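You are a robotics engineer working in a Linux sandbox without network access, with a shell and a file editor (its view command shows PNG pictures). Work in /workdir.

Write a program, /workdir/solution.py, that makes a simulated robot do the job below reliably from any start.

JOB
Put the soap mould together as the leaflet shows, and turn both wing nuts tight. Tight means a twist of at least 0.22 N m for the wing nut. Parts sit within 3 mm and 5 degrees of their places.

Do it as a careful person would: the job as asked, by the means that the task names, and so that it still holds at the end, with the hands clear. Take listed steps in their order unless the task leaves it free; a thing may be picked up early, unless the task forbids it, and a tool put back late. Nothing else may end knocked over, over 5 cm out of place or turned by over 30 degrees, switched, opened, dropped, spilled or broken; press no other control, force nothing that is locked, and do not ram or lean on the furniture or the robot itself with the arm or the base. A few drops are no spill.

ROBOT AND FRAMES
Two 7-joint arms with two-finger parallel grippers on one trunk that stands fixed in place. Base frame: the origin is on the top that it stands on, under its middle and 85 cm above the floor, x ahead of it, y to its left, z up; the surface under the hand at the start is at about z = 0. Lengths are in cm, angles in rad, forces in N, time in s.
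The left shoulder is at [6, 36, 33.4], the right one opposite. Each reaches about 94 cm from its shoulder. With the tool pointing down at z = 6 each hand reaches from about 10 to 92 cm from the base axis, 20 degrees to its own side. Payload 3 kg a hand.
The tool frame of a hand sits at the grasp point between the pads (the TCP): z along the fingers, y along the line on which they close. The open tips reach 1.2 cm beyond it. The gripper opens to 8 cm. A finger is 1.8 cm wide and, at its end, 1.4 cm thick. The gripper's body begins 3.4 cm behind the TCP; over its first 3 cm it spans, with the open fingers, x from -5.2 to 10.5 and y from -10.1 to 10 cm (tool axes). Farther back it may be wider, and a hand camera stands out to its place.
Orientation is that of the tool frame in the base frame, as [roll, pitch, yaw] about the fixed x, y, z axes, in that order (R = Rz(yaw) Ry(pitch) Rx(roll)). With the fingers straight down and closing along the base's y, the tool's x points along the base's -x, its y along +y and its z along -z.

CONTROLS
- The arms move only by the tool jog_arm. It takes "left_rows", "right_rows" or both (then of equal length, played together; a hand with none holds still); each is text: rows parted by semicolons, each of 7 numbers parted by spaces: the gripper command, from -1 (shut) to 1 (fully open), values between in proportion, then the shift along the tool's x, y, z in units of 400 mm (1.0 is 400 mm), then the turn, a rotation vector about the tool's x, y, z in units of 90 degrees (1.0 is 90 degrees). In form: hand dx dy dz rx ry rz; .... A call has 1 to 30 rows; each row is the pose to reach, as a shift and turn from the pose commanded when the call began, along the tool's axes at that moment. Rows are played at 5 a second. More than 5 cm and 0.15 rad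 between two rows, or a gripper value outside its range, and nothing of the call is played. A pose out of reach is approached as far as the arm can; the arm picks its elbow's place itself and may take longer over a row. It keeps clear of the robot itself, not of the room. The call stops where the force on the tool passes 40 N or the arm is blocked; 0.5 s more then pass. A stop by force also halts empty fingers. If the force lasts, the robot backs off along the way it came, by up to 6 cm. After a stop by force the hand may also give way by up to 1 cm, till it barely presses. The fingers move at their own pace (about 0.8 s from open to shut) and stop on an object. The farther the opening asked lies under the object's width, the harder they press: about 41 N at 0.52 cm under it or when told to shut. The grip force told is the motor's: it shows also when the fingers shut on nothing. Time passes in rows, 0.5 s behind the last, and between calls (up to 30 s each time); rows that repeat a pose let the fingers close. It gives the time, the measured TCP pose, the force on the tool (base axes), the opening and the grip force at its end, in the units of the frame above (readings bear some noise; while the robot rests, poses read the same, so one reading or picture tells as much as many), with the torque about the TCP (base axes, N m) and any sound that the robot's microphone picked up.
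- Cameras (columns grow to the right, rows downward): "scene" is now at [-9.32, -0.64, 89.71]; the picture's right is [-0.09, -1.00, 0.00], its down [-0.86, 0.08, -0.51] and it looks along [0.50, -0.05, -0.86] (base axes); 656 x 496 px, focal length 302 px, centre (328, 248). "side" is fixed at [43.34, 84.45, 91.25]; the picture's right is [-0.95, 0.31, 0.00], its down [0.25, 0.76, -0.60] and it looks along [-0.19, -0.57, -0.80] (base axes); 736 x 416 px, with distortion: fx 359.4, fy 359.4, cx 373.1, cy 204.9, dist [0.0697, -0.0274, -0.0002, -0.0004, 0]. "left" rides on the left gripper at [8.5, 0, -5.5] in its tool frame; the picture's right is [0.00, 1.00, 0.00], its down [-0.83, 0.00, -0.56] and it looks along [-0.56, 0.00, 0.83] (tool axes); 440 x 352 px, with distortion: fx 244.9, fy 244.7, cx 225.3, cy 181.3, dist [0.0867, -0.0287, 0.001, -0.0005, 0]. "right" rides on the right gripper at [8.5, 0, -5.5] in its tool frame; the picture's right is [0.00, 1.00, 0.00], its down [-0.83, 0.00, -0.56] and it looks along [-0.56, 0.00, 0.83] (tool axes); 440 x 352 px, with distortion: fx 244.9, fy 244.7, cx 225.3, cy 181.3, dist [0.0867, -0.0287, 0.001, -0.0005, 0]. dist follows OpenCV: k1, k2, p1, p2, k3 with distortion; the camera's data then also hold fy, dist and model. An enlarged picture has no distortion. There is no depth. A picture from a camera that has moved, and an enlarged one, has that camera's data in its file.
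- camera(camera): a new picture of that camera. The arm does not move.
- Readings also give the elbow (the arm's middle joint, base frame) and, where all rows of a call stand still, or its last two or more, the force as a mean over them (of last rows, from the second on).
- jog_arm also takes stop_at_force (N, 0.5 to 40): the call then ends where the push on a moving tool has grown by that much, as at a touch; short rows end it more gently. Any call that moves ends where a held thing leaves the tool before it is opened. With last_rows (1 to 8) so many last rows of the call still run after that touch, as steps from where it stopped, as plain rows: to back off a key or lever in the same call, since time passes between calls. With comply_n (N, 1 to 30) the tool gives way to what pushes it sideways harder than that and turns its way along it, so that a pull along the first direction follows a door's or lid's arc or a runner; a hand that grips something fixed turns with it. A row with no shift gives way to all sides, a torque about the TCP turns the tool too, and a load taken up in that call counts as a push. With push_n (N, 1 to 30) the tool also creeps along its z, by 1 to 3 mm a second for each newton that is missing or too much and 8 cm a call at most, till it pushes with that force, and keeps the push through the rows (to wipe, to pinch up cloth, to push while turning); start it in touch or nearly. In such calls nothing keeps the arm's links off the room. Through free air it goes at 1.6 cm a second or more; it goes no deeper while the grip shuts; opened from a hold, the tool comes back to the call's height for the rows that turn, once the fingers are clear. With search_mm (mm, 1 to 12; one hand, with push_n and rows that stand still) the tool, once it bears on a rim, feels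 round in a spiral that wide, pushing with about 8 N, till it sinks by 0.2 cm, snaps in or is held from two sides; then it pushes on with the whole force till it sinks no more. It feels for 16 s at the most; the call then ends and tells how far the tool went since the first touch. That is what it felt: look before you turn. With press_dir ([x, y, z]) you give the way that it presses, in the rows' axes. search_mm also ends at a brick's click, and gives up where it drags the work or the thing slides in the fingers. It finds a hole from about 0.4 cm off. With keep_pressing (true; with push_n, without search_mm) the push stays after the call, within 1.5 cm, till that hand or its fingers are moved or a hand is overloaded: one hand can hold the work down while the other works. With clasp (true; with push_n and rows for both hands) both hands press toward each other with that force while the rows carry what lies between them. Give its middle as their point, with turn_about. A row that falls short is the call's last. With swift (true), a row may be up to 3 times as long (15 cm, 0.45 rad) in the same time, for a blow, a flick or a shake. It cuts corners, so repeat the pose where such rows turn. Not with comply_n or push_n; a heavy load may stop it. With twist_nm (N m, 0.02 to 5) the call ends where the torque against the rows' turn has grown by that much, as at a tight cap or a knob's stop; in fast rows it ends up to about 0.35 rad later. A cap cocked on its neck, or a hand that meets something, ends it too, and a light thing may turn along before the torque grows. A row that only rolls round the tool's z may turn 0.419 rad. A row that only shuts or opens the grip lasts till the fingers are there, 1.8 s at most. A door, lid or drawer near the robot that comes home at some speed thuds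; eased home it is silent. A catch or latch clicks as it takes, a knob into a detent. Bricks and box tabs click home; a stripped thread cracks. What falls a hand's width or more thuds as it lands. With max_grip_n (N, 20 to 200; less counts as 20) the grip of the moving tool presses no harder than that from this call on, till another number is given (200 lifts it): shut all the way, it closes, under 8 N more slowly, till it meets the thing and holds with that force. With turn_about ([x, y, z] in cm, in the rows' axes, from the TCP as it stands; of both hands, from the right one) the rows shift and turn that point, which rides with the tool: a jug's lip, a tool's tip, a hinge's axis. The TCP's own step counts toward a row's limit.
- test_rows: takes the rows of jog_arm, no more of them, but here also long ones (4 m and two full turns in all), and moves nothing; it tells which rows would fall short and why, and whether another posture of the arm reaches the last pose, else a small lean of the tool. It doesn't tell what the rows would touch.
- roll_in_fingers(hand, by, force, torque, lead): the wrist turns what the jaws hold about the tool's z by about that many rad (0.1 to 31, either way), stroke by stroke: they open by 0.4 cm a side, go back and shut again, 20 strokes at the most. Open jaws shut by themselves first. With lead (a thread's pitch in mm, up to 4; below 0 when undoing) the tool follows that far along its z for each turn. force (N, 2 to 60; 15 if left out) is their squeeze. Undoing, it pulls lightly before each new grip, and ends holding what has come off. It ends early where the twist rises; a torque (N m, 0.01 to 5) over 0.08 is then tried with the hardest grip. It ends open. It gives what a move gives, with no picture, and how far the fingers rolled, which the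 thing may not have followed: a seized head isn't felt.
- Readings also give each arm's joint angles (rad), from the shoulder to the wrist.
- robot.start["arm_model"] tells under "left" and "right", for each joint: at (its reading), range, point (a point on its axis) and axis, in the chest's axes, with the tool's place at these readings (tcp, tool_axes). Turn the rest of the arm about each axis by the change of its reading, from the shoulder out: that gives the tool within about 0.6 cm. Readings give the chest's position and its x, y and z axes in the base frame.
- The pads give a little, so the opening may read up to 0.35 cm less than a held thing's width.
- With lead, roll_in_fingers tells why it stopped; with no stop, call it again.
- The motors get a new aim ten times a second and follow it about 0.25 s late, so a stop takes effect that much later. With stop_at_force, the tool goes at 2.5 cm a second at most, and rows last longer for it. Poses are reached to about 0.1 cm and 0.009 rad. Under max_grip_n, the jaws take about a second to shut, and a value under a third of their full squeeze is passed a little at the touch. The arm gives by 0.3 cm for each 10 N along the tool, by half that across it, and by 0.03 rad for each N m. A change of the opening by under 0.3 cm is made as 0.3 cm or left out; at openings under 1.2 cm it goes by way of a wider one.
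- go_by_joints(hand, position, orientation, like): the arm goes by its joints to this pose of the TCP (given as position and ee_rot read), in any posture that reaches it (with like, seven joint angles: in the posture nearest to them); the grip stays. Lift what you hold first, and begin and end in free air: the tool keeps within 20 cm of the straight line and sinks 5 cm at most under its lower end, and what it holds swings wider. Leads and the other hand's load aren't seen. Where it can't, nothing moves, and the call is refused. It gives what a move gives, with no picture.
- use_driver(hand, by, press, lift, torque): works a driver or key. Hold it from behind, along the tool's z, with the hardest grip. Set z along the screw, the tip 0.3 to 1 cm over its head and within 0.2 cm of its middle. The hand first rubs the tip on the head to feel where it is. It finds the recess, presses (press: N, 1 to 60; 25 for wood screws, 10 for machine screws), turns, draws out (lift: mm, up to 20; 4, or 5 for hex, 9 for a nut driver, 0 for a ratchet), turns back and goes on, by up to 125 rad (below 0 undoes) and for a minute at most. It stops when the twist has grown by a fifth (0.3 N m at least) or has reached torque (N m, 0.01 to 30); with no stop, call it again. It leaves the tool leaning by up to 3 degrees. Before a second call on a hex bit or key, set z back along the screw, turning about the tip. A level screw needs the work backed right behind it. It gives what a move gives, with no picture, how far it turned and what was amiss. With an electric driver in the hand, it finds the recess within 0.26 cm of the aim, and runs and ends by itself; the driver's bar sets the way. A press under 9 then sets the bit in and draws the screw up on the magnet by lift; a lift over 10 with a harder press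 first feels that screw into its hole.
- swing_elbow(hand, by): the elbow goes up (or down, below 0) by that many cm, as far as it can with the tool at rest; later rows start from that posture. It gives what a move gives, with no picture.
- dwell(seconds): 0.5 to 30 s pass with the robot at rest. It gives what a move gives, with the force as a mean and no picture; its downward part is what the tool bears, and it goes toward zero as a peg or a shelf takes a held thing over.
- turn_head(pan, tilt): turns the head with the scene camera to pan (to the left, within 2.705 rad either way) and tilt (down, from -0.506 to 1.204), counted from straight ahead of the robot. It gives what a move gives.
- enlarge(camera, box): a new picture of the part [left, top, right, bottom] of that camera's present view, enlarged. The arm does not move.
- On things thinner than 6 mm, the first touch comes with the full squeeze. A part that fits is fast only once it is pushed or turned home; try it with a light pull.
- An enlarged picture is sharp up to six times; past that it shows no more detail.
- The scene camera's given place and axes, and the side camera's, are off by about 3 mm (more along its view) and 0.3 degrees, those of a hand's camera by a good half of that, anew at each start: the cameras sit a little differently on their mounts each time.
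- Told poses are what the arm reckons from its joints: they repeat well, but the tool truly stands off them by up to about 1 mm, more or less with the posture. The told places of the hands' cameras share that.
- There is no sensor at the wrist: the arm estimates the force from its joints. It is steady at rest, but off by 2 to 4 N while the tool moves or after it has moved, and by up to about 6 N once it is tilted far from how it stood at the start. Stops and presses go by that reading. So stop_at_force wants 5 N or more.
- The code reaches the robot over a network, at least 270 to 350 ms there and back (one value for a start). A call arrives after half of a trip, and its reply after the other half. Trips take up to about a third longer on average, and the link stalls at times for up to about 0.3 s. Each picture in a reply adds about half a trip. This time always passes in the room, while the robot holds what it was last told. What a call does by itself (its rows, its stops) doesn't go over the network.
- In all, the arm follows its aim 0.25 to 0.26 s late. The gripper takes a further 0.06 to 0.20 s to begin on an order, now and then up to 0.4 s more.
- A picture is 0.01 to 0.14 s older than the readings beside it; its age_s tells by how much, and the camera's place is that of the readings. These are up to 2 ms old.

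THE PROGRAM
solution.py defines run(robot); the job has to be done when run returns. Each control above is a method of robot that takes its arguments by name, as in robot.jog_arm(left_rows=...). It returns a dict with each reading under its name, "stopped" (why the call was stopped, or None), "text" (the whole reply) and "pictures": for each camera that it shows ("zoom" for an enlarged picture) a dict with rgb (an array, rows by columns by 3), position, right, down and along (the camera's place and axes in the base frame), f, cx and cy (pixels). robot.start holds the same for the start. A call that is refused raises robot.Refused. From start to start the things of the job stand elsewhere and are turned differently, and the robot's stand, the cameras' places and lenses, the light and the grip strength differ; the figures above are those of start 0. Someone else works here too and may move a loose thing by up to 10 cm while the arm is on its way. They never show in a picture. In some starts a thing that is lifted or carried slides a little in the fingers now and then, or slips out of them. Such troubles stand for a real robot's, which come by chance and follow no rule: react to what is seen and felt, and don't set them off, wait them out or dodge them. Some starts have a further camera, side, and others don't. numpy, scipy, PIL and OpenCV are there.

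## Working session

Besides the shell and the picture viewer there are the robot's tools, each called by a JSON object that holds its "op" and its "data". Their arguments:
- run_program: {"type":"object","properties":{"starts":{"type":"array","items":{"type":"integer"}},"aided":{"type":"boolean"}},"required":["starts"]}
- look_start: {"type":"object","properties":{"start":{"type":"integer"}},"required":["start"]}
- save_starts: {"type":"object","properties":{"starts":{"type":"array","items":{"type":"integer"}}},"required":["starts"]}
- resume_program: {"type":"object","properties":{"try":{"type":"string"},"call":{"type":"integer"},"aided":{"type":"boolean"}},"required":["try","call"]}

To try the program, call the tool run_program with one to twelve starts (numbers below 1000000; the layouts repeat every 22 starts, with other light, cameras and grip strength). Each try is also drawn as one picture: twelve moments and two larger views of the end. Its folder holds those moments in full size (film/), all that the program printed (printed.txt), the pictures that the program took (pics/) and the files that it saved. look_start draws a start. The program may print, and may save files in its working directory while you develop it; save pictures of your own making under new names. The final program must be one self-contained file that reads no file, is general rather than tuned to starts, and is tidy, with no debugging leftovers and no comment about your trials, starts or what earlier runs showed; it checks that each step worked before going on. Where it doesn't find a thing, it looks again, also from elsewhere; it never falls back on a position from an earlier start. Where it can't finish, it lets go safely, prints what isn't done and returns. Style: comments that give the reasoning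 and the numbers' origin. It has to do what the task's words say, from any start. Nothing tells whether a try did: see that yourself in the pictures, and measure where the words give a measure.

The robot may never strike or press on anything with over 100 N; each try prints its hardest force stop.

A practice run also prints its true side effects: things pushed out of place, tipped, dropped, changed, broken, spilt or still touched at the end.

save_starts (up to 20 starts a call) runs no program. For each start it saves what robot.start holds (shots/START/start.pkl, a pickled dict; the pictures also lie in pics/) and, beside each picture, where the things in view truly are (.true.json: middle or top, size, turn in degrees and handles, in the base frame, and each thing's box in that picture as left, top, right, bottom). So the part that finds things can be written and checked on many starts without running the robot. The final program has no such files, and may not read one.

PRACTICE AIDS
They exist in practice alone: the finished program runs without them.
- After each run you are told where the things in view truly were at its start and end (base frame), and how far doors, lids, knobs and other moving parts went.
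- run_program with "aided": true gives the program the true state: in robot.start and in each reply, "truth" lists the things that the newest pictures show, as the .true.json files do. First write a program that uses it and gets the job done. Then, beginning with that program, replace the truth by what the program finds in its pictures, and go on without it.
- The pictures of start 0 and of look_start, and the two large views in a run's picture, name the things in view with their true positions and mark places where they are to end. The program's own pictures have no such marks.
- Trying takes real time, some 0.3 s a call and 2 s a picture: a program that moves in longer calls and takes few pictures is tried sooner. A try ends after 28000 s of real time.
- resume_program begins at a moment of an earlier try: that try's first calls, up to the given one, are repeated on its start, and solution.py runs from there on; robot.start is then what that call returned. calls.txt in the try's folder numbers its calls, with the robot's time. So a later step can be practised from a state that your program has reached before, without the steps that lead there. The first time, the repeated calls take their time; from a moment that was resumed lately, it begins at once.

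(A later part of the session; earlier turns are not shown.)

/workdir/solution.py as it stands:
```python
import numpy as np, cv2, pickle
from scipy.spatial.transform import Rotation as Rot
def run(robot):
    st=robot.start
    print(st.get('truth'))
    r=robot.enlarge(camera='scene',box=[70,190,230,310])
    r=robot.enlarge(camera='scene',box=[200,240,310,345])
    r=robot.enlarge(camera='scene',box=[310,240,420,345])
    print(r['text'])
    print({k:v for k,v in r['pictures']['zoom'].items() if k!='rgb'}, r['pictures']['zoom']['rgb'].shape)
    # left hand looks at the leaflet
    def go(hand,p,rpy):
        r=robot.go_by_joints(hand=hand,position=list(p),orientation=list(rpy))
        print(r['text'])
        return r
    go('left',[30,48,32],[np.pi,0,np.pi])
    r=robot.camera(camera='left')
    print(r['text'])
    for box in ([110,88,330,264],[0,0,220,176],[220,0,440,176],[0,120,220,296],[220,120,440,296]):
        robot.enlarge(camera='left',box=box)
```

{"op": "run_program", "data": {"starts": [0], "aided": true}}

```text
start 0: the program ran to its end; ended at 8 s after 10 calls; force stops 0; side effects: none; picture: runs/003_start0/film.png
truly, at the start (base frame, cm): mould side middle [28.3, 28.8, 3.7], turned 0.0 degrees; mould side middle [28.3, 21.0, 3.7], turned 0.0 degrees; long divider middle [28.3, 24.9, 3.7], turned 0.0 degrees; mould end middle [30.3, -13.7, 3.4], turned 0.0 degrees; mould end middle [30.3, -17.0, 3.4], turned 0.0 degrees; cross divider middle [30.3, -19.9, 3.4], turned 0.0 degrees; cross divider middle [30.3, -22.6, 3.4], turned 0.0 degrees; cross divider middle [30.3, -25.3, 3.4], turned 0.0 degrees; clamp block middle [18.1, 13.1, 3.6], turned -90.0 degrees; clamp block middle [18.1, 5.1, 3.6], turned -90.0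 degrees; wing nut middle [15.4, -6.0, 1.7], turned 129.0 degrees; wing nut middle [17.0, -14.3, 1.7], turned -103.0 degrees; sprayer pump handle middle [58.0, 7.0, 24.1], slid to 0.0 (shut 0.0, open 9.0); shutter crank middle [65.1, -23.0, 38.4], turned to 0.0 degrees (shut 0.0, open 360.0); stain spray trigger middle [45.3, 20.3, 18.3], turned to -0.0 degrees (shut 0.0, open 18.0); battery charger plug middle [70.7, -19.0, 14.0], turned -90.0 degrees
truly, at the end (base frame, cm): mould side middle [28.3, 28.8, 3.7], turned 0.0 degrees; mould side middle [28.3, 21.0, 3.7], turned 0.0 degrees; long divider middle [28.3, 24.9, 3.7], turned 0.0 degrees; mould end middle [30.3, -13.7, 3.4], turned 0.0 degrees; mould end middle [30.3, -17.0, 3.4], turned 0.0 degrees; cross divider middle [30.3, -19.9, 3.4], turned 0.0 degrees; cross divider middle [30.3, -22.6, 3.4], turned 0.0 degrees; cross divider middle [30.3, -25.3, 3.4], turned 0.0 degrees; clamp block middle [18.1, 13.1, 3.6], turned -90.0 degrees; clamp block middle [18.1, 5.1, 3.6], turned -90.0 degrees; wing nut middle [15.4, -6.0, 1.7], turned 129.0 degrees; wing nut middle [17.0, -14.3, 1.7], turned -103.0 degrees; shutter crank middle [65.1, -23.0, 38.4], turned to 0.0 degrees (shut 0.0, open 360.0); battery charger plug middle [70.7, -19.0, 14.0], turned -90.0 degrees; charger lid middle [60.0, -12.0, 7.2], turned to -0.0 degrees (shut 0.0, open 100.0); rechargeable battery middle [44.8, -17.0, 2.5], turned -90.0 degrees
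truly, parts that move: sprayer pump handle slides from 0 (shut) to 90 (open) mm: 0 at the start, 0 to 0 on the way, 0 at the end; shutter crank turns from 0 (shut) to 360 (open) degrees: 0 at the start, 0 to 0 on the way, 0 at the end; stain spray trigger turns from 0 (shut) to 18 (open) degrees: -0 at the start, -0 to -0 on the way, -0 at the end; charger lid turns from 0 (shut) to 100 (open) degrees: -0 at the start, -0 to -0 on the way, -0 at the end
6, 3.4], 'size': [15.0, 0.4, 4.4], 'yaw': 0.0, 'tilt': 0, 'foot_top_z': [1.2, 5.6]}, {'name': 'cross divider', 'centre': [30.3, -25.3, 3.4], 'size': [15.0, 0.4, 4.4], 'yaw': 0.0, 'tilt': 0, 'foot_top_z': [1.2, 5.6]}, {'name': 'clamp block', 'centre': [18.1, 13.1, 3.6], 'size': [4.9, 2.6, 5.4], 'yaw': -90.0, 'tilt': 0, 'foot_top_z': [0.9, 6.3]}, {'name': 'clamp block', 'centre': [18.1, 5.1, 3.6], 'size': [4.9, 2.6, 5.4], 'yaw': -90.0, 'tilt': 0, 'foot_top_z': [0.9, 6.3]}, {'name': 'wing nut', 'centre': [15.4, -6.0, 1.7], 'size': [4.2, 1.6, 2.1], 'yaw': 129.0, 'tilt': 90, 'foot_top_z': [0.9, 2.5]}, {'name': 'wing nut', 'centre': [17.0, -14.3, 1.7], 'size': [4.2, 1.6, 2.1], 'yaw': -103.0, 'tilt': 90, 'foot_top_z': [0.9, 2.5]}, {'name': 'sprayer pump handle', 'centre': [58.0, 7.0, 24.1], 'handles': [[58.0, 7.0, 24.6]], 'moves': 'slides', 'axis': [0.0, 0.0, 1.0], 'now': 0.0, 'shut_open': [0.0, 9.0]}, {'name': 'shutter crank', 'centre': [65.1, -23.0, 38.4], 'handles': [[63.6, -23.0, 36.0]], 'moves': 'turns', 'axis': [1.0, 0.0, 0.0], 'pivot': [68.5, -23.0, 44.0], 'now': 0.0, 'shut_open': [0.0, 360.0]}, {'name': 'stain spray trigger', 'centre': [45.3, 20.3, 18.3], 'handles': [[45.0, 20.2, 17.2]], 'moves': 'turns', 'axis': [0.17, -0.98, 0.0], 'pivot': [45.8, 20.3, 21.0], 'now': -0.0, 'shut_open': [0.0, 18.0]}, {'name': 'battery charger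 plug', 'centre': [70.7, -19.0, 14.0], 'size': [3.6, 4.0, 4.3], 'yaw': -90.0, 'tilt': 90, 'foot_top_z': [12.0, 16.0]}]
4.72 times; it has an f, cx and cy of its own
{'position': array([-9.32, -0.64, 89.71]), 'right': array([-0.0942, -0.9956,  0.    ]), 'down': array([-0.8584,  0.0812, -0.5065]), 'along': array([ 0.5043, -0.0477, -0.8622]), 'f': 1426.0, 'cx': 153.2, 'cy': 37.8, 'age_s': 0.03} (496, 656, 3)
t: 4.3
left_position: [29.98, 47.98, 32.0]
left_ee_rot: [3.14, -0.002, -3.136]
left_wrist_force: [0.0, 0.7, -0.2]
left_torque: [-0.09, -0.01, 0.03]
left_gripper_width: 8.01
left_gripper_force: 0.1
left_joint angles: [0.162, -1.096, -0.553, 2.85, -0.501, 1.351, 0.012]
left_elbow: [-17.91, 44.3, 54.1]
right_position: [52.84, -23.06, 26.18]
right_ee_rot: [-3.141, 0.0, 3.141]
right_wrist_force: [0.1, 0.1, -0.5]
right_torque: [-0.01, 0.01, 0.0]
right_gripper_width: 8.01
right_gripper_force: 0.1
right_joint angles: [0.176, -0.094, 0.093, 2.374, 0.01, 0.86, 0.262]
right_elbow: [11.01, -34.3, 65.6]
chest position: [0.01, -0.01, 33.39]
chest axes: [[1.0, 0.0001, 0.0], [-0.0001, 1.0, 0.0], [0.0, 0.0, 1.0]]
head pan, tilt: [-0.094, 1.04]
taken
```

```bash
cd /workdir; ls -R runs/003_start0; cat runs/003_start0/calls.txt
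```

```text
runs/003_start0:
calls.txt
film
film.png
pics
printed.txt
solution.py

runs/003_start0/film:
00_0s.png
01_0s.png
02_0s.png
03_5s.png
04_5s.png
05_5s.png
06_5s.png
07_5s.png
08_5s.png
09_8s.png
10_8s.png
11_8s.png

runs/003_start0/pics:
000_left.json
000_left.png
000_right.json
000_right.png
000_scene.json
000_scene.png
000_side.json
000_side.png
001_zoom.json
001_zoom.png
002_zoom.json
002_zoom.png
003_zoom.json
003_zoom.png
005_left.json
005_left.png
006_zoom.json
006_zoom.png
008_zoom.json
008_zoom.png
009_zoom.json
009_zoom.png
010_zoom.json
010_zoom.png
011_zoom.json
011_zoom.png
1 0.2 s enlarge
2 0.8 s enlarge
3 1.4 s enlarge
4 4.3 s go_by_joints
5 4.7 s camera
6 5.2 s enlarge
7 5.8 s enlarge
8 6.3 s enlarge
9 6.8 s enlarge
10 7.3 s enlarge
```

View /workdir/runs/003_start0/pics/001_zoom.png

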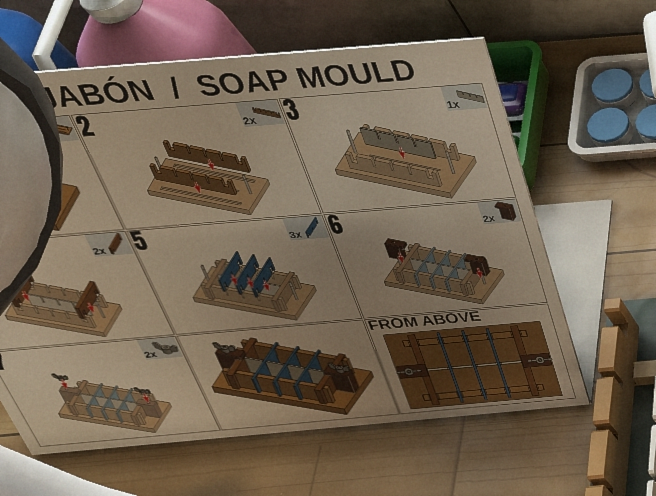

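View /workdir/runs/003_start0/pics/005_left.png

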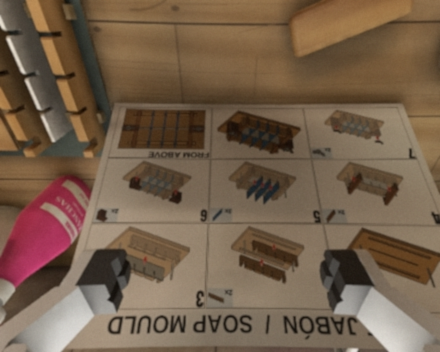

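View /workdir/runs/003_start0/pics/002_zoom.png

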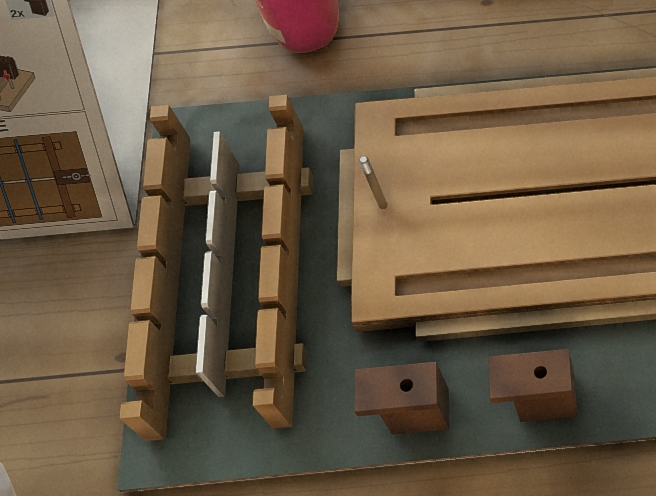

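View /workdir/runs/003_start0/pics/003_zoom.png

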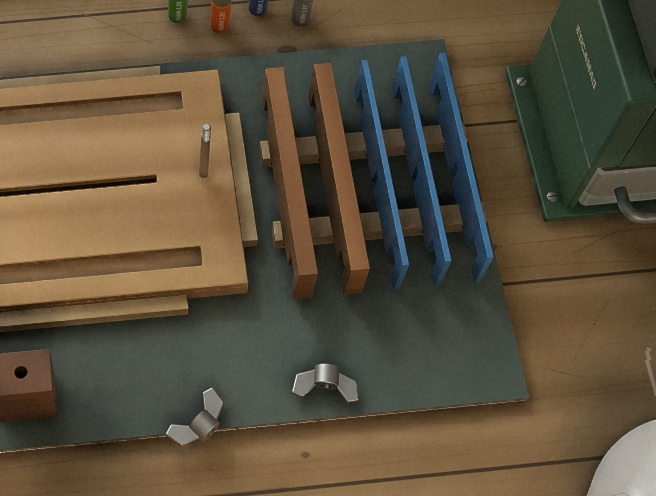

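```bash
cd /workdir; mkdir -p dev; cat > dev/x0.py <<'E'
import numpy as np, cv2, pickle
from scipy.spatial.transform import Rotation as Rot
CAM_P=np.array([8.5,0,-5.5]); CAM_R=np.array([[0,1,0],[-.826,0,-.563],[-.563,0,.826]]).T
def Rdown(yaw):
    # yaw 0: tool x along base -x
    return Rot.from_euler('z',yaw).as_matrix()@np.diag([-1.,1,-1])
class B:
    def __init__(s,robot):
        s.robot=robot; s.r=robot.start
    def pose(s,h):
        return np.array(s.r[h+'_position']),Rot.from_euler('xyz',s.r[h+'_ee_rot']).as_matrix()
    def move(s,h,p,R,g=1,step=4.0,**kw):
        p0,R0=s.pose(h)
        d=R0.T@(np.array(p)-p0); w=Rot.from_matrix(R0.T@R).as_rotvec()
        n=int(max(1,np.ceil(np.linalg.norm(d)/step),np.ceil(np.linalg.norm(w)/0.13)))
        rows=[[g,*(d*k/n/40),*(w*k/n/(np.pi/2))] for k in range(1,n+1)]
        rows.append(rows[-1])
        s.r=s.robot.jog_arm(**{h+'_rows':'; '.join(' '.join('%.5f'%x for x in r) for r in rows)},**kw)
        p1,R1=s.pose(h)
        print('move',h,np.round(p,2),'err',np.round(p1-p,2),np.round(Rot.from_matrix(R1@R.T).as_rotvec(),3),s.r['stopped'],list(s.r.get('pictures',{})))
        return s.r
    def look(s,h,target,dist,R):
        ax=R@CAM_R[:,2]
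        p=np.array(target)-ax*dist-R@CAM_P
        return s.move(h,p,R)
def tilt(R,deg): return R@Rot.from_euler('y',np.radians(deg)).as_matrix()
E
cat dev/x0.py - > solution.py <<'E'
def run(robot):
    b=B(robot)
    b.move('left',[45,30,36],Rdown(0))
    b.move('left',[30,46,30],Rdown(0))
    r=b.look('left',[43,46,12],28,tilt(Rdown(0),-15))
    print(r['text'])
    robot.camera(camera='left')
    for y in (40,130,210):
      for x in (60,160,260):
        robot.enlarge(camera='left',box=[x,y,x+125,y+100])
E
```

```text
(no output)
```

{"op": "run_program", "data": {"starts": [0]}}

```text
start 0: the program ran to its end; ended at 11 s after 13 calls; force stops 0; side effects: none; picture: runs/004_start0/film.png
truly, at the start (base frame, cm): mould side middle [28.3, 28.8, 3.7], turned 0.0 degrees; mould side middle [28.3, 21.0, 3.7], turned 0.0 degrees; long divider middle [28.3, 24.9, 3.7], turned 0.0 degrees; mould end middle [30.3, -13.7, 3.4], turned 0.0 degrees; mould end middle [30.3, -17.0, 3.4], turned 0.0 degrees; cross divider middle [30.3, -19.9, 3.4], turned 0.0 degrees; cross divider middle [30.3, -22.6, 3.4], turned 0.0 degrees; cross divider middle [30.3, -25.3, 3.4], turned 0.0 degrees; clamp block middle [18.1, 13.1, 3.6], turned -90.0 degrees; clamp block middle [18.1, 5.1, 3.6], turned -90.0 degrees; wing nut middle [15.4, -6.0, 1.7], turned 129.0 degrees; wing nut middle [17.0, -14.3, 1.7], turned -103.0 degrees; sprayer pump handle middle [58.0, 7.0, 24.1], slid to 0.0 (shut 0.0, open 9.0); shutter crank middle [65.1, -23.0, 38.4], turned to 0.0 degrees (shut 0.0, open 360.0); stain spray trigger middle [45.3, 20.3, 18.3], turned to -0.0 degrees (shut 0.0, open 18.0); battery charger plug middle [70.7, -19.0, 14.0], turned -90.0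 degrees
truly, at the end (base frame, cm): mould side middle [28.3, 28.8, 3.7], turned 0.0 degrees; mould side middle [28.3, 21.0, 3.7], turned 0.0 degrees; long divider middle [28.3, 24.9, 3.7], turned 0.0 degrees; mould end middle [30.3, -13.7, 3.4], turned 0.0 degrees; mould end middle [30.3, -17.0, 3.4], turned 0.0 degrees; cross divider middle [30.3, -19.9, 3.4], turned 0.0 degrees; cross divider middle [30.3, -22.6, 3.4], turned 0.0 degrees; cross divider middle [30.3, -25.3, 3.4], turned 0.0 degrees; clamp block middle [18.1, 13.1, 3.6], turned -90.0 degrees; clamp block middle [18.1, 5.1, 3.6], turned -90.0 degrees; wing nut middle [15.4, -6.0, 1.7], turned 129.0 degrees; wing nut middle [17.0, -14.3, 1.7], turned -103.0 degrees; shutter crank middle [65.1, -23.0, 38.4], turned to 0.0 degrees (shut 0.0, open 360.0); battery charger plug middle [70.7, -19.0, 14.0], turned -90.0 degrees; soap mould leaflet middle [42.4, 52.8, 13.3], turned -90.0 degrees; charger lid middle [60.0, -12.0, 7.2], turned to -0.0 degrees (shut 0.0, open 100.0)
truly, parts that move: sprayer pump handle slides from 0 (shut) to 90 (open) mm: 0 at the start, 0 to 0 on the way, 0 at the end; shutter crank turns from 0 (shut) to 360 (open) degrees: 0 at the start, 0 to 0 on the way, 0 at the end; stain spray trigger turns from 0 (shut) to 18 (open) degrees: -0 at the start, -0 to -0 on the way, -0 at the end; charger lid turns from 0 (shut) to 100 (open) degrees: -0 at the start, -0 to -0 on the way, -0 at the end
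move left [45 30 36] err [-0.07  0.04 -0.03] [ 0.001 -0.    -0.002] None []
move left [30 46 30] err [-0.04 -0.15 -0.04] [ 0.001 -0.002 -0.001] None []
move left [31.42 46.   27.15] err [0.06 0.04 0.  ] [-0.001  0.002  0.001] None []
t: 5.9
left_position: [31.48, 46.04, 27.15]
left_ee_rot: [-3.141, 0.26, -3.14]
left_wrist_force: [0.0, 0.7, 0.0]
left_torque: [-0.27, 0.0, -0.08]
left_gripper_width: 8.01
left_gripper_force: 0.1
left_joint angles: [0.452, -1.607, -0.983, 3.032, -1.08, 1.426, 0.365]
left_elbow: [-19.59, 55.99, 36.8]
right_position: [52.85, -23.06, 26.17]
right_ee_rot: [-3.141, 0.002, 3.14]
right_wrist_force: [-4.8, 1.5, -1.5]
right_torque: [-0.03, -0.42, -0.09]
right_gripper_width: 8.01
right_gripper_force: 0.0
right_joint angles: [0.176, -0.093, 0.094, 2.374, 0.01, 0.86, 0.262]
right_elbow: [11.01, -34.3, 65.6]
left joints allow a turn about the tool's z of: [4.014, -1.571]
chest position: [0.02, 0.0, 33.39]
chest axes: [[1.0, -0.0002, 0.0], [0.0002, 1.0, 0.0], [0.0, 0.0, 1.0]]
head pan, tilt: [-0.094, 1.04]
```

```bash
cd /workdir; ls runs/004_start0/pics; cat > dev/tile.py <<'E'
import sys,cv2,numpy as np
# tile.py out ncols [rot180] files...
out=sys.argv[1]; n=int(sys.argv[2]); fs=sys.argv[3:]
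rot=False
if fs[0]=='rot': rot=True; fs=fs[1:]
sc=1
if fs[0].startswith('s='): sc=float(fs[0][2:]); fs=fs[1:]
ims=[cv2.imread(f) for f in fs]
if rot: ims=[i[::-1,::-1] for i in ims]
if sc!=1: ims=[cv2.resize(i,None,fx=sc,fy=sc,interpolation=cv2.INTER_AREA if sc<1 else cv2.INTER_CUBIC) for i in ims]
H=max(i.shape[0] for i in ims); W=max(i.shape[1] for i in ims)
while len(ims)%n: ims.append(np.zeros((H,W,3),np.uint8))
ims=[cv2.copyMakeBorder(i,0,H-i.shape[0],0,W-i.shape[1],0) for i in ims]
cv2.imwrite(out,np.vstack([np.hstack(ims[k:k+n]) for k in range(0,len(ims),n)]))
E
python3 dev/tile.py /tmp/a.png 3 rot $(ls -r runs/004_start0/pics/*zoom.png)
```

```text
000_left.json
000_left.png
000_right.json
000_right.png
000_scene.json
000_scene.png
000_side.json
000_side.png
005_left.json
005_left.png
006_zoom.json
006_zoom.png
007_zoom.json
007_zoom.png
008_zoom.json
008_zoom.png
009_zoom.json
009_zoom.png
010_zoom.json
010_zoom.png
011_zoom.json
011_zoom.png
012_zoom.json
012_zoom.png
013_zoom.json
013_zoom.png
014_zoom.json
014_zoom.png
```

View /tmp/a.png

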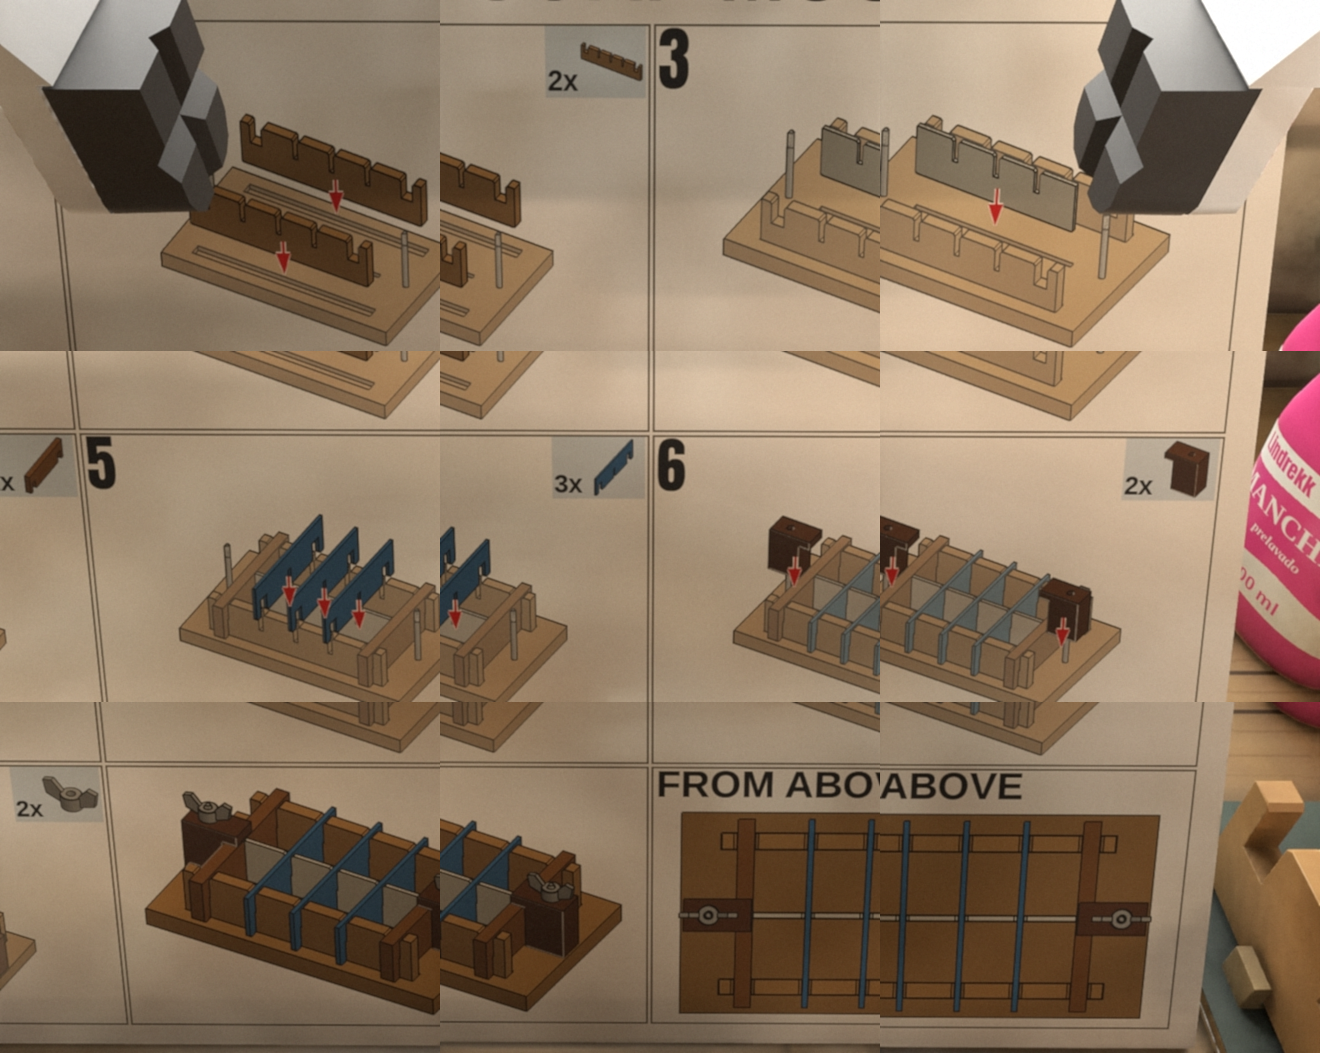

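```bash
cd /workdir; cat dev/x0.py - > solution.py <<'E'
def zoom(robot,h,pt,half):
    pic=zoom.last[h]
    d=np.array(pt)-pic['position']; z=d@pic['along']
    u=pic['cx']+pic['f']*(d@pic['right'])/z; v=pic['cy']+pic['f']*(d@pic['down'])/z
    w=max(pic['f']*half/z,37); hh=w*0.8
    u=np.clip(u,w,440-w); v=np.clip(v,hh,352-hh)
    r=robot.enlarge(camera=h,box=[int(u-w),int(v-hh),int(u+w),int(v+hh)])
zoom.last={}
def run(robot):
    b=B(robot)
    def shot(h,pts):
        zoom.last[h]=robot.camera(camera=h)['pictures'][h]
        for p,half in pts: zoom(robot,h,p,half)
    b.move('left',[45,30,36],Rdown(0))
    b.move('left',[35,35,30],Rdown(0))
    b.move('right',[35,-15,30],Rdown(0))
    b.look('right',[30,3,2],28,tilt(Rdown(0),20))
    shot('right',[([30,3,2],15),([30,13,4],5),([30,-8,4],5),([25,13,2],4),([35,13,2],4),([25,-7,2],4),([35,-7,2],4)])
    b.look('right',[17,-5,2],22,tilt(Rdown(0),34))
    shot('right',[([15.4,-6,1.7],3),([17,-14.3,1.7],3),([18.1,5.1,4],4)])
    b.look('right',[30,-19,3],24,Rdown(np.pi/2))
    shot('right',[([30,-22,3],9),([25,-25,3],4),([30,-25,3],4),([35,-25,3],4),([30,-8,5],4)])
    b.move('right',[40,-25,30],Rdown(0))
    b.look('left',[28,25,3],24,Rdown(-np.pi/2))
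    shot('left',[([28,25,3],12),([21,28,4],4),([28,28,4],4),([35,28,4],4),([18,13,4],4)])
    # fingers of the right hand seen from the left
    b.move('left',[30,15,30],Rdown(-np.pi/2))
    b.move('right',[30,-12,22],Rdown(np.pi/2),g=-0.5)
    b.look('left',[30,-12,23],30,tilt(Rdown(-np.pi/2),-40))
    shot('left',[([30,-12,30],18),([30,-12,24],5)])
    b.move('right',[30,-12,22],Rdown(0),g=1)
    shot('left',[([30,-12,30],18),([30,-12,24],5)])
    shot('right',[])
E
```

```text
(no output)
```

{"op": "run_program", "data": {"starts": [0]}}

```text
start 0: the program ran to its end; ended at 50 s after 43 calls; force stops 0; side effects: none; picture: runs/005_start0/film.png
truly, at the start (base frame, cm): mould side middle [28.3, 28.8, 3.7], turned 0.0 degrees; mould side middle [28.3, 21.0, 3.7], turned 0.0 degrees; long divider middle [28.3, 24.9, 3.7], turned 0.0 degrees; mould end middle [30.3, -13.7, 3.4], turned 0.0 degrees; mould end middle [30.3, -17.0, 3.4], turned 0.0 degrees; cross divider middle [30.3, -19.9, 3.4], turned 0.0 degrees; cross divider middle [30.3, -22.6, 3.4], turned 0.0 degrees; cross divider middle [30.3, -25.3, 3.4], turned 0.0 degrees; clamp block middle [18.1, 13.1, 3.6], turned -90.0 degrees; clamp block middle [18.1, 5.1, 3.6], turned -90.0 degrees; wing nut middle [15.4, -6.0, 1.7], turned 129.0 degrees; wing nut middle [17.0, -14.3, 1.7], turned -103.0 degrees; sprayer pump handle middle [58.0, 7.0, 24.1], slid to 0.0 (shut 0.0, open 9.0); shutter crank middle [65.1, -23.0, 38.4], turned to 0.0 degrees (shut 0.0, open 360.0); stain spray trigger middle [45.3, 20.3, 18.3], turned to -0.0 degrees (shut 0.0, open 18.0); battery charger plug middle [70.7, -19.0, 14.0], turned -90.0 degrees
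truly, at the end (base frame, cm): mould side middle [28.3, 28.8, 3.7], turned 0.0 degrees; mould side middle [28.3, 21.0, 3.7], turned 0.0 degrees; long divider middle [28.3, 24.9, 3.7], turned 0.0 degrees; mould end middle [30.3, -13.7, 3.4], turned 0.0 degrees; mould end middle [30.3, -17.0, 3.4], turned 0.0 degrees; cross divider middle [30.3, -19.9, 3.4], turned 0.0 degrees; cross divider middle [30.3, -22.6, 3.4], turned 0.0 degrees; cross divider middle [30.3, -25.3, 3.4], turned 0.0 degrees; clamp block middle [18.1, 13.1, 3.6], turned -90.0 degrees; clamp block middle [18.1, 5.1, 3.6], turned -90.0 degrees; wing nut middle [15.4, -6.0, 1.7], turned 129.0 degrees; wing nut middle [17.0, -14.3, 1.7], turned -103.0 degrees; rechargeable battery middle [44.8, -11.0, 2.5], turned -90.0 degrees; stain spray trigger middle [45.3, 20.3, 18.3], turned to -0.0 degrees (shut 0.0, open 18.0); rechargeable battery middle [44.8, -17.0, 2.5], turned -90.0 degrees; rechargeable battery middle [46.0, -14.0, 2.5], turned -90.0 degrees
truly, parts that move: sprayer pump handle slides from 0 (shut) to 90 (open) mm: 0 at the start, 0 to 0 on the way, 0 at the end; shutter crank turns from 0 (shut) to 360 (open) degrees: 0 at the start, 0 to 0 on the way, 0 at the end; stain spray trigger turns from 0 (shut) to 18 (open) degrees: -0 at the start, -0 to -0 on the way, -0 at the end; charger lid turns from 0 (shut) to 100 (open) degrees: -0 at the start, -0 to -0 on the way, -0 at the end; grater drum turns from 0 (shut) to 360 (open) degrees: 0 at the start, 0 to 0 on the way, 0 at the end; soap flaker crank turns from 0 (shut) to 360 (open) degrees: 0 at the start, 0 to 0 on the way, 0 at the end; flake drawer slides from 0 (shut) to 80 (open) mm: 0 at the start, 0 to 0 on the way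, 0 at the end
move left [45 30 36] err [-0.05  0.03 -0.01] [ 0.001 -0.002 -0.002] None []
move left [35 35 30] err [-0.04 -0.09  0.04] [ 0.001 -0.002 -0.001] None []
move right [ 35 -15  30] err [-0.03 -0.02  0.02] [-0.001 -0.002 -0.002] None []
move right [29.2   3.   21.05] err [-0.04  0.    0.  ] [-0.    -0.002  0.002] None []
move right [20.86 -5.   14.68] err [-0.    0.06  0.02] [-0.    -0.     0.002] None []
move right [ 30.   -24.01  17.32] err [ 0.02 -0.05 -0.05] [ 0.004  0.007 -0.002] None []
move right [ 40 -25  30] err [-0.05  0.01  0.02] [-0.004 -0.002 -0.002] None []
move left [28.   30.01 17.32] err [2.25 1.56 4.09] [ 0.    -0.002  0.508] None []
move left [30 15 30] err [ 0.06 -0.06  0.03] [-0.     0.004  0.002] None []
move right [ 30 -12  22] err [-0.02  0.04  0.01] [-0.004 -0.004 -0.002] None []
move left [30.    6.82 32.38] err [0.02 0.05 0.05] [ 0.     0.001 -0.003] None []
move right [ 30 -12  22] err [ 0.   -0.02 -0.05] [0.002 0.    0.004] None []
```

```bash
cd /workdir; ls runs/005_start0/pics/*.png | xargs -n1 basename | tr '\n' ' '; P=runs/005_start0/pics; python3 dev/tile.py /tmp/a.png 4 $(ls $P/*.png | sed -n 5,16p);  python3 dev/tile.py /tmp/b.png 4 $(ls $P/*.png | sed -n 17,28p); python3 dev/tile.py /tmp/c.png 4 $(ls $P/*.png | sed -n 29,40p)
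```

```text
000_left.png 000_right.png 000_scene.png 000_side.png 006_right.png 007_zoom.png 008_zoom.png 009_zoom.png 010_zoom.png 011_zoom.png 013_zoom.png 014_zoom.png 016_right.png 017_zoom.png 018_zoom.png 019_zoom.png 022_right.png 023_zoom.png 025_zoom.png 026_zoom.png 027_zoom.png 028_zoom.png 032_left.png 033_zoom.png 034_zoom.png 035_zoom.png 037_zoom.png 038_zoom.png 043_left.png 044_zoom.png 045_zoom.png 048_left.png 049_zoom.png 050_zoom.png 051_right.png 
```

View /tmp/a.png

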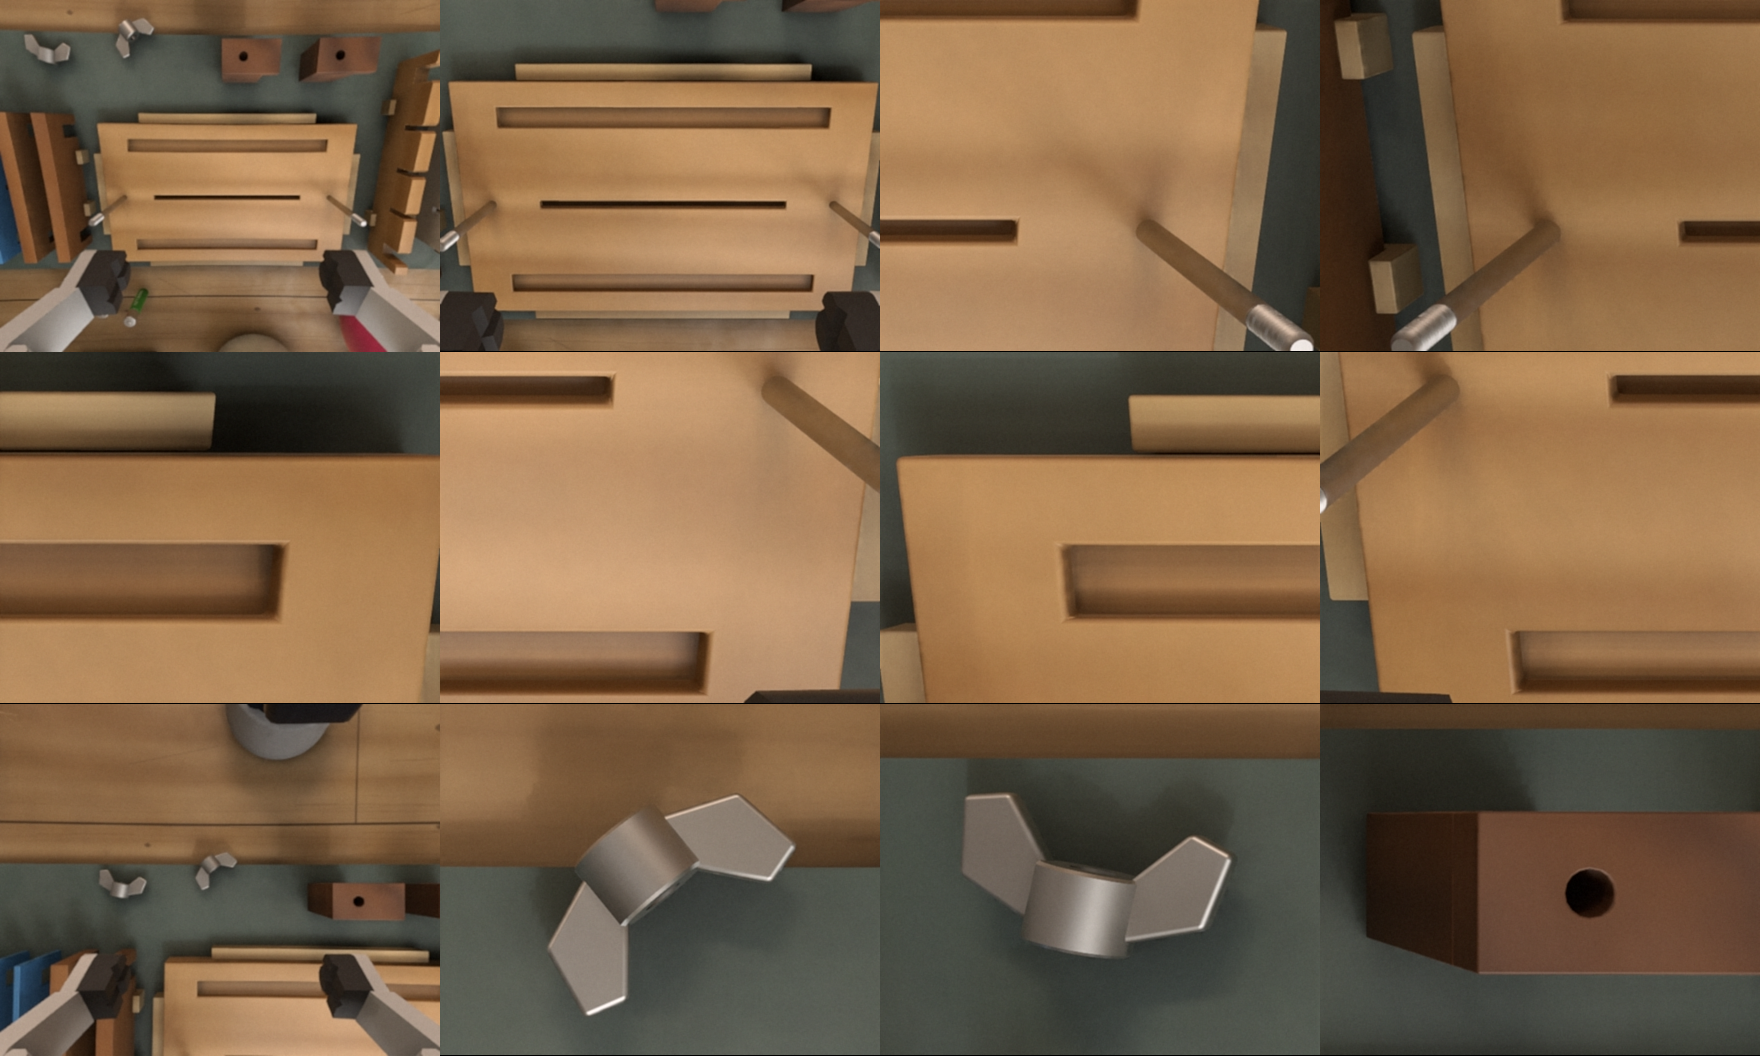

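View /tmp/b.png

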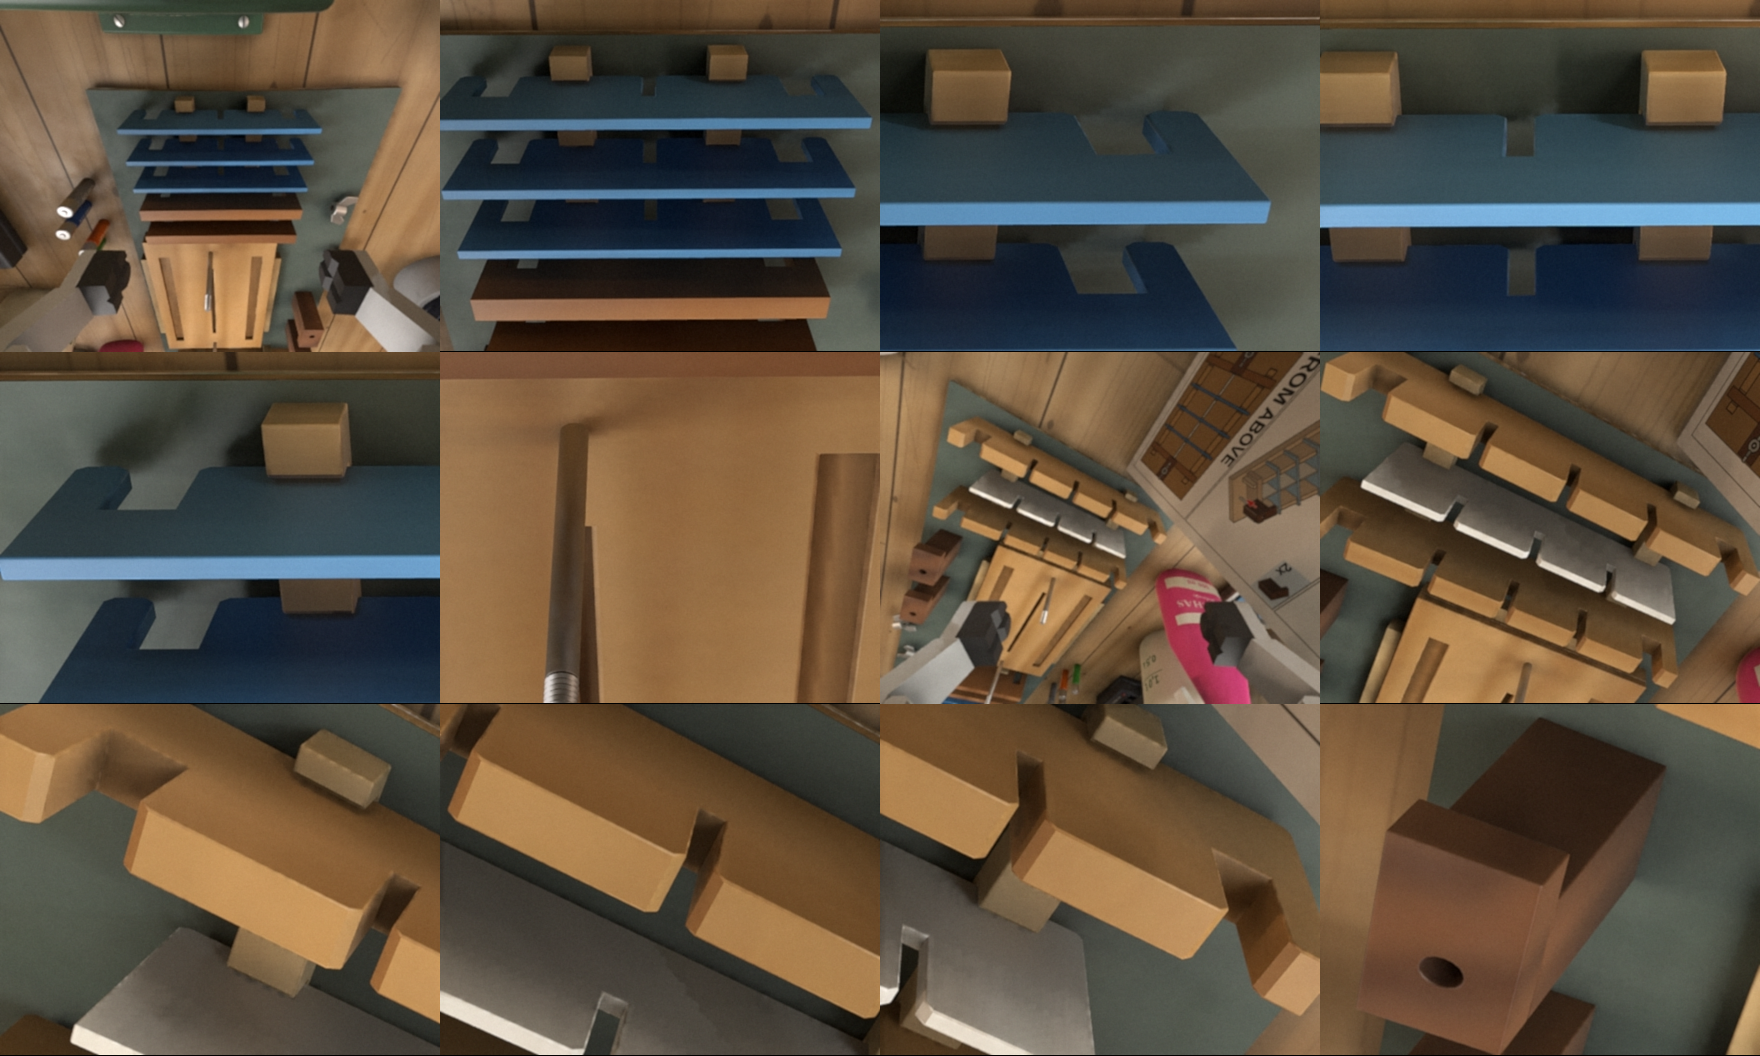

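View /tmp/c.png

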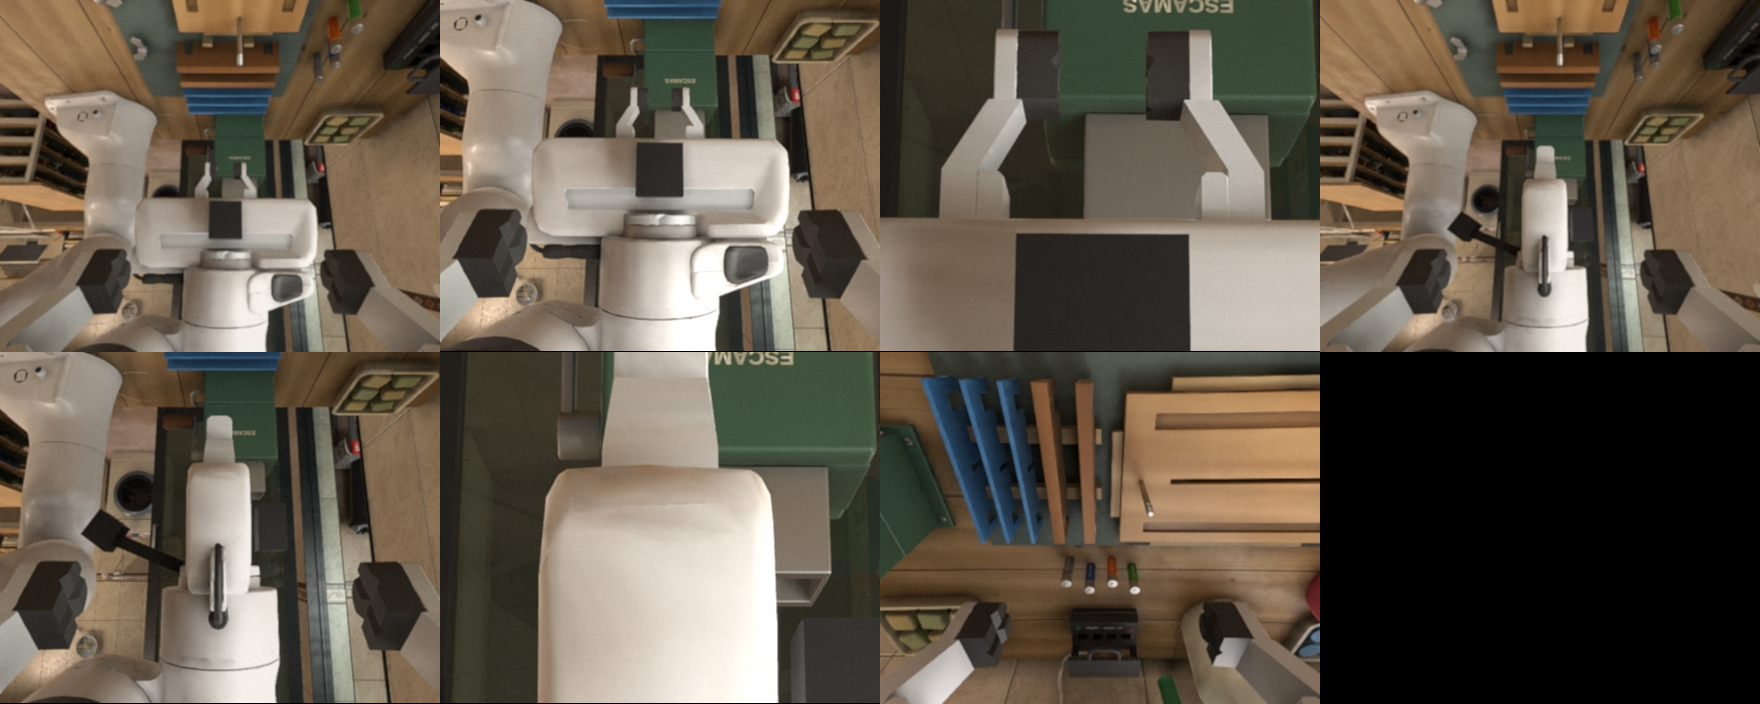

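```bash
cd /workdir; cat > dev/u.py <<'E'
import json,cv2,numpy as np
def load(path):
    path=path.replace('.png','')
    d=json.load(open(path+'.json'))
    for k in ('position','right','down','along','dist'):
        if k in d: d[k]=np.array(d[k],float)
    d['rgb']=cv2.imread(path+'.png')[:,:,::-1].copy()
    return d
def proj(pic,P):
    d=np.asarray(P,float)-pic['position']
    z=d@pic['along']; x=d@pic['right']/z; y=d@pic['down']/z
    if 'dist' in pic:
        k1,k2,p1,p2,k3=pic['dist']; r2=x*x+y*y; f=1+k1*r2+k2*r2**2+k3*r2**3
        x,y=x*f+2*p1*x*y+p2*(r2+2*x*x), y*f+p1*(r2+2*y*y)+2*p2*x*y
    return np.stack([pic['cx']+pic['f']*x,pic['cy']+pic.get('fy',pic['f'])*y],-1)
def ray(pic,u,v):
    d=pic['along']+pic['right']*(u-pic['cx'])/pic['f']+pic['down']*(v-pic['cy'])/pic.get('fy',pic['f'])
    return d/np.linalg.norm(d)
def rect(pic,o,a,b,ra,rb,ppc=50,grid=True,gamma=1):
    A,Bv=np.meshgrid(np.arange(ra[0],ra[1],1/ppc),np.arange(rb[1],rb[0],-1/ppc))
    P=np.array(o)+A[...,None]*np.array(a)+Bv[...,None]*np.array(b)
    uv=(proj(pic,P)-0.5).astype(np.float32)
    im=cv2.remap(pic['rgb'],uv[...,0],uv[...,1],cv2.INTER_CUBIC)[:,:,::-1].copy()
    if gamma!=1: im=(255*(im/255.)**gamma).astype(np.uint8)
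    if grid:
        ov=im.copy()
        for t in range(int(np.ceil(ra[0])),int(ra[1])+1):
            x=int(round((t-ra[0])*ppc)); cv2.line(ov,(x,0),(x,im.shape[0]),(0,255,0),1); cv2.putText(im,str(t),(x+2,12),0,.4,(0,255,255),1)
        for t in range(int(np.ceil(rb[0])),int(rb[1])+1):
            y=int(round((rb[1]-t)*ppc)); cv2.line(ov,(0,y),(im.shape[1],y),(0,255,0),1); cv2.putText(im,str(t),(2,y-2),0,.4,(0,255,255),1)
        im=cv2.addWeighted(im,.75,ov,.25,0)
    return im
def vs(ims):
    W=max(i.shape[1] for i in ims); return np.vstack([cv2.copyMakeBorder(i,0,3,0,W-i.shape[1],0) for i in ims])
def hs(ims):
    H=max(i.shape[0] for i in ims); return np.hstack([cv2.copyMakeBorder(i,0,H-i.shape[0],0,3,0) for i in ims])
E
cat > /tmp/m.py <<'E'
import sys; sys.path.insert(0,'dev')
from u import *
P='runs/005_start0/pics/'
a=rect(load(P+'023_zoom'),[30.3,-25.5,0],[-1,0,0],[0,0,1],(-8.5,8.5),(0.5,6.2),70,gamma=.6)
b=rect(load(P+'033_zoom'),[28.3,29.4,0],[1,0,0],[0,0,1],(-11,11),(0.5,7),60,gamma=.7)
c=rect(load(P+'033_zoom'),[28.3,25.1,0],[1,0,0],[0,0,1],(-11,11),(0.5,7),60,gamma=.7)
cv2.imwrite('/tmp/a.png',vs([a,b,c]))
print(open(P+'016_right.json').read(),open(P+'017_zoom.json').read())
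E
python3 /tmp/m.py
```

```text
{"position": [16.94, -4.96, 24.0], "right": [-0.0014, 1.0, -0.001], "down": [1.0, 0.0014, 0.0045], "along": [0.0045, -0.001, -1.0], "f": 244.9, "cx": 225.3, "cy": 181.3, "fy": 244.7, "dist": [0.0867, -0.0287, 0.001, -0.0005, 0], "model": "radial", "age_s": 0.052} {"position": [16.95, -4.96, 24.0], "right": [-0.0013, 1.0, -0.0011], "down": [1.0, 0.0013, 0.0046], "along": [0.0046, -0.0011, -1.0], "f": 1458.1, "cx": 286.7, "cy": 286.9, "age_s": 0.028}
```

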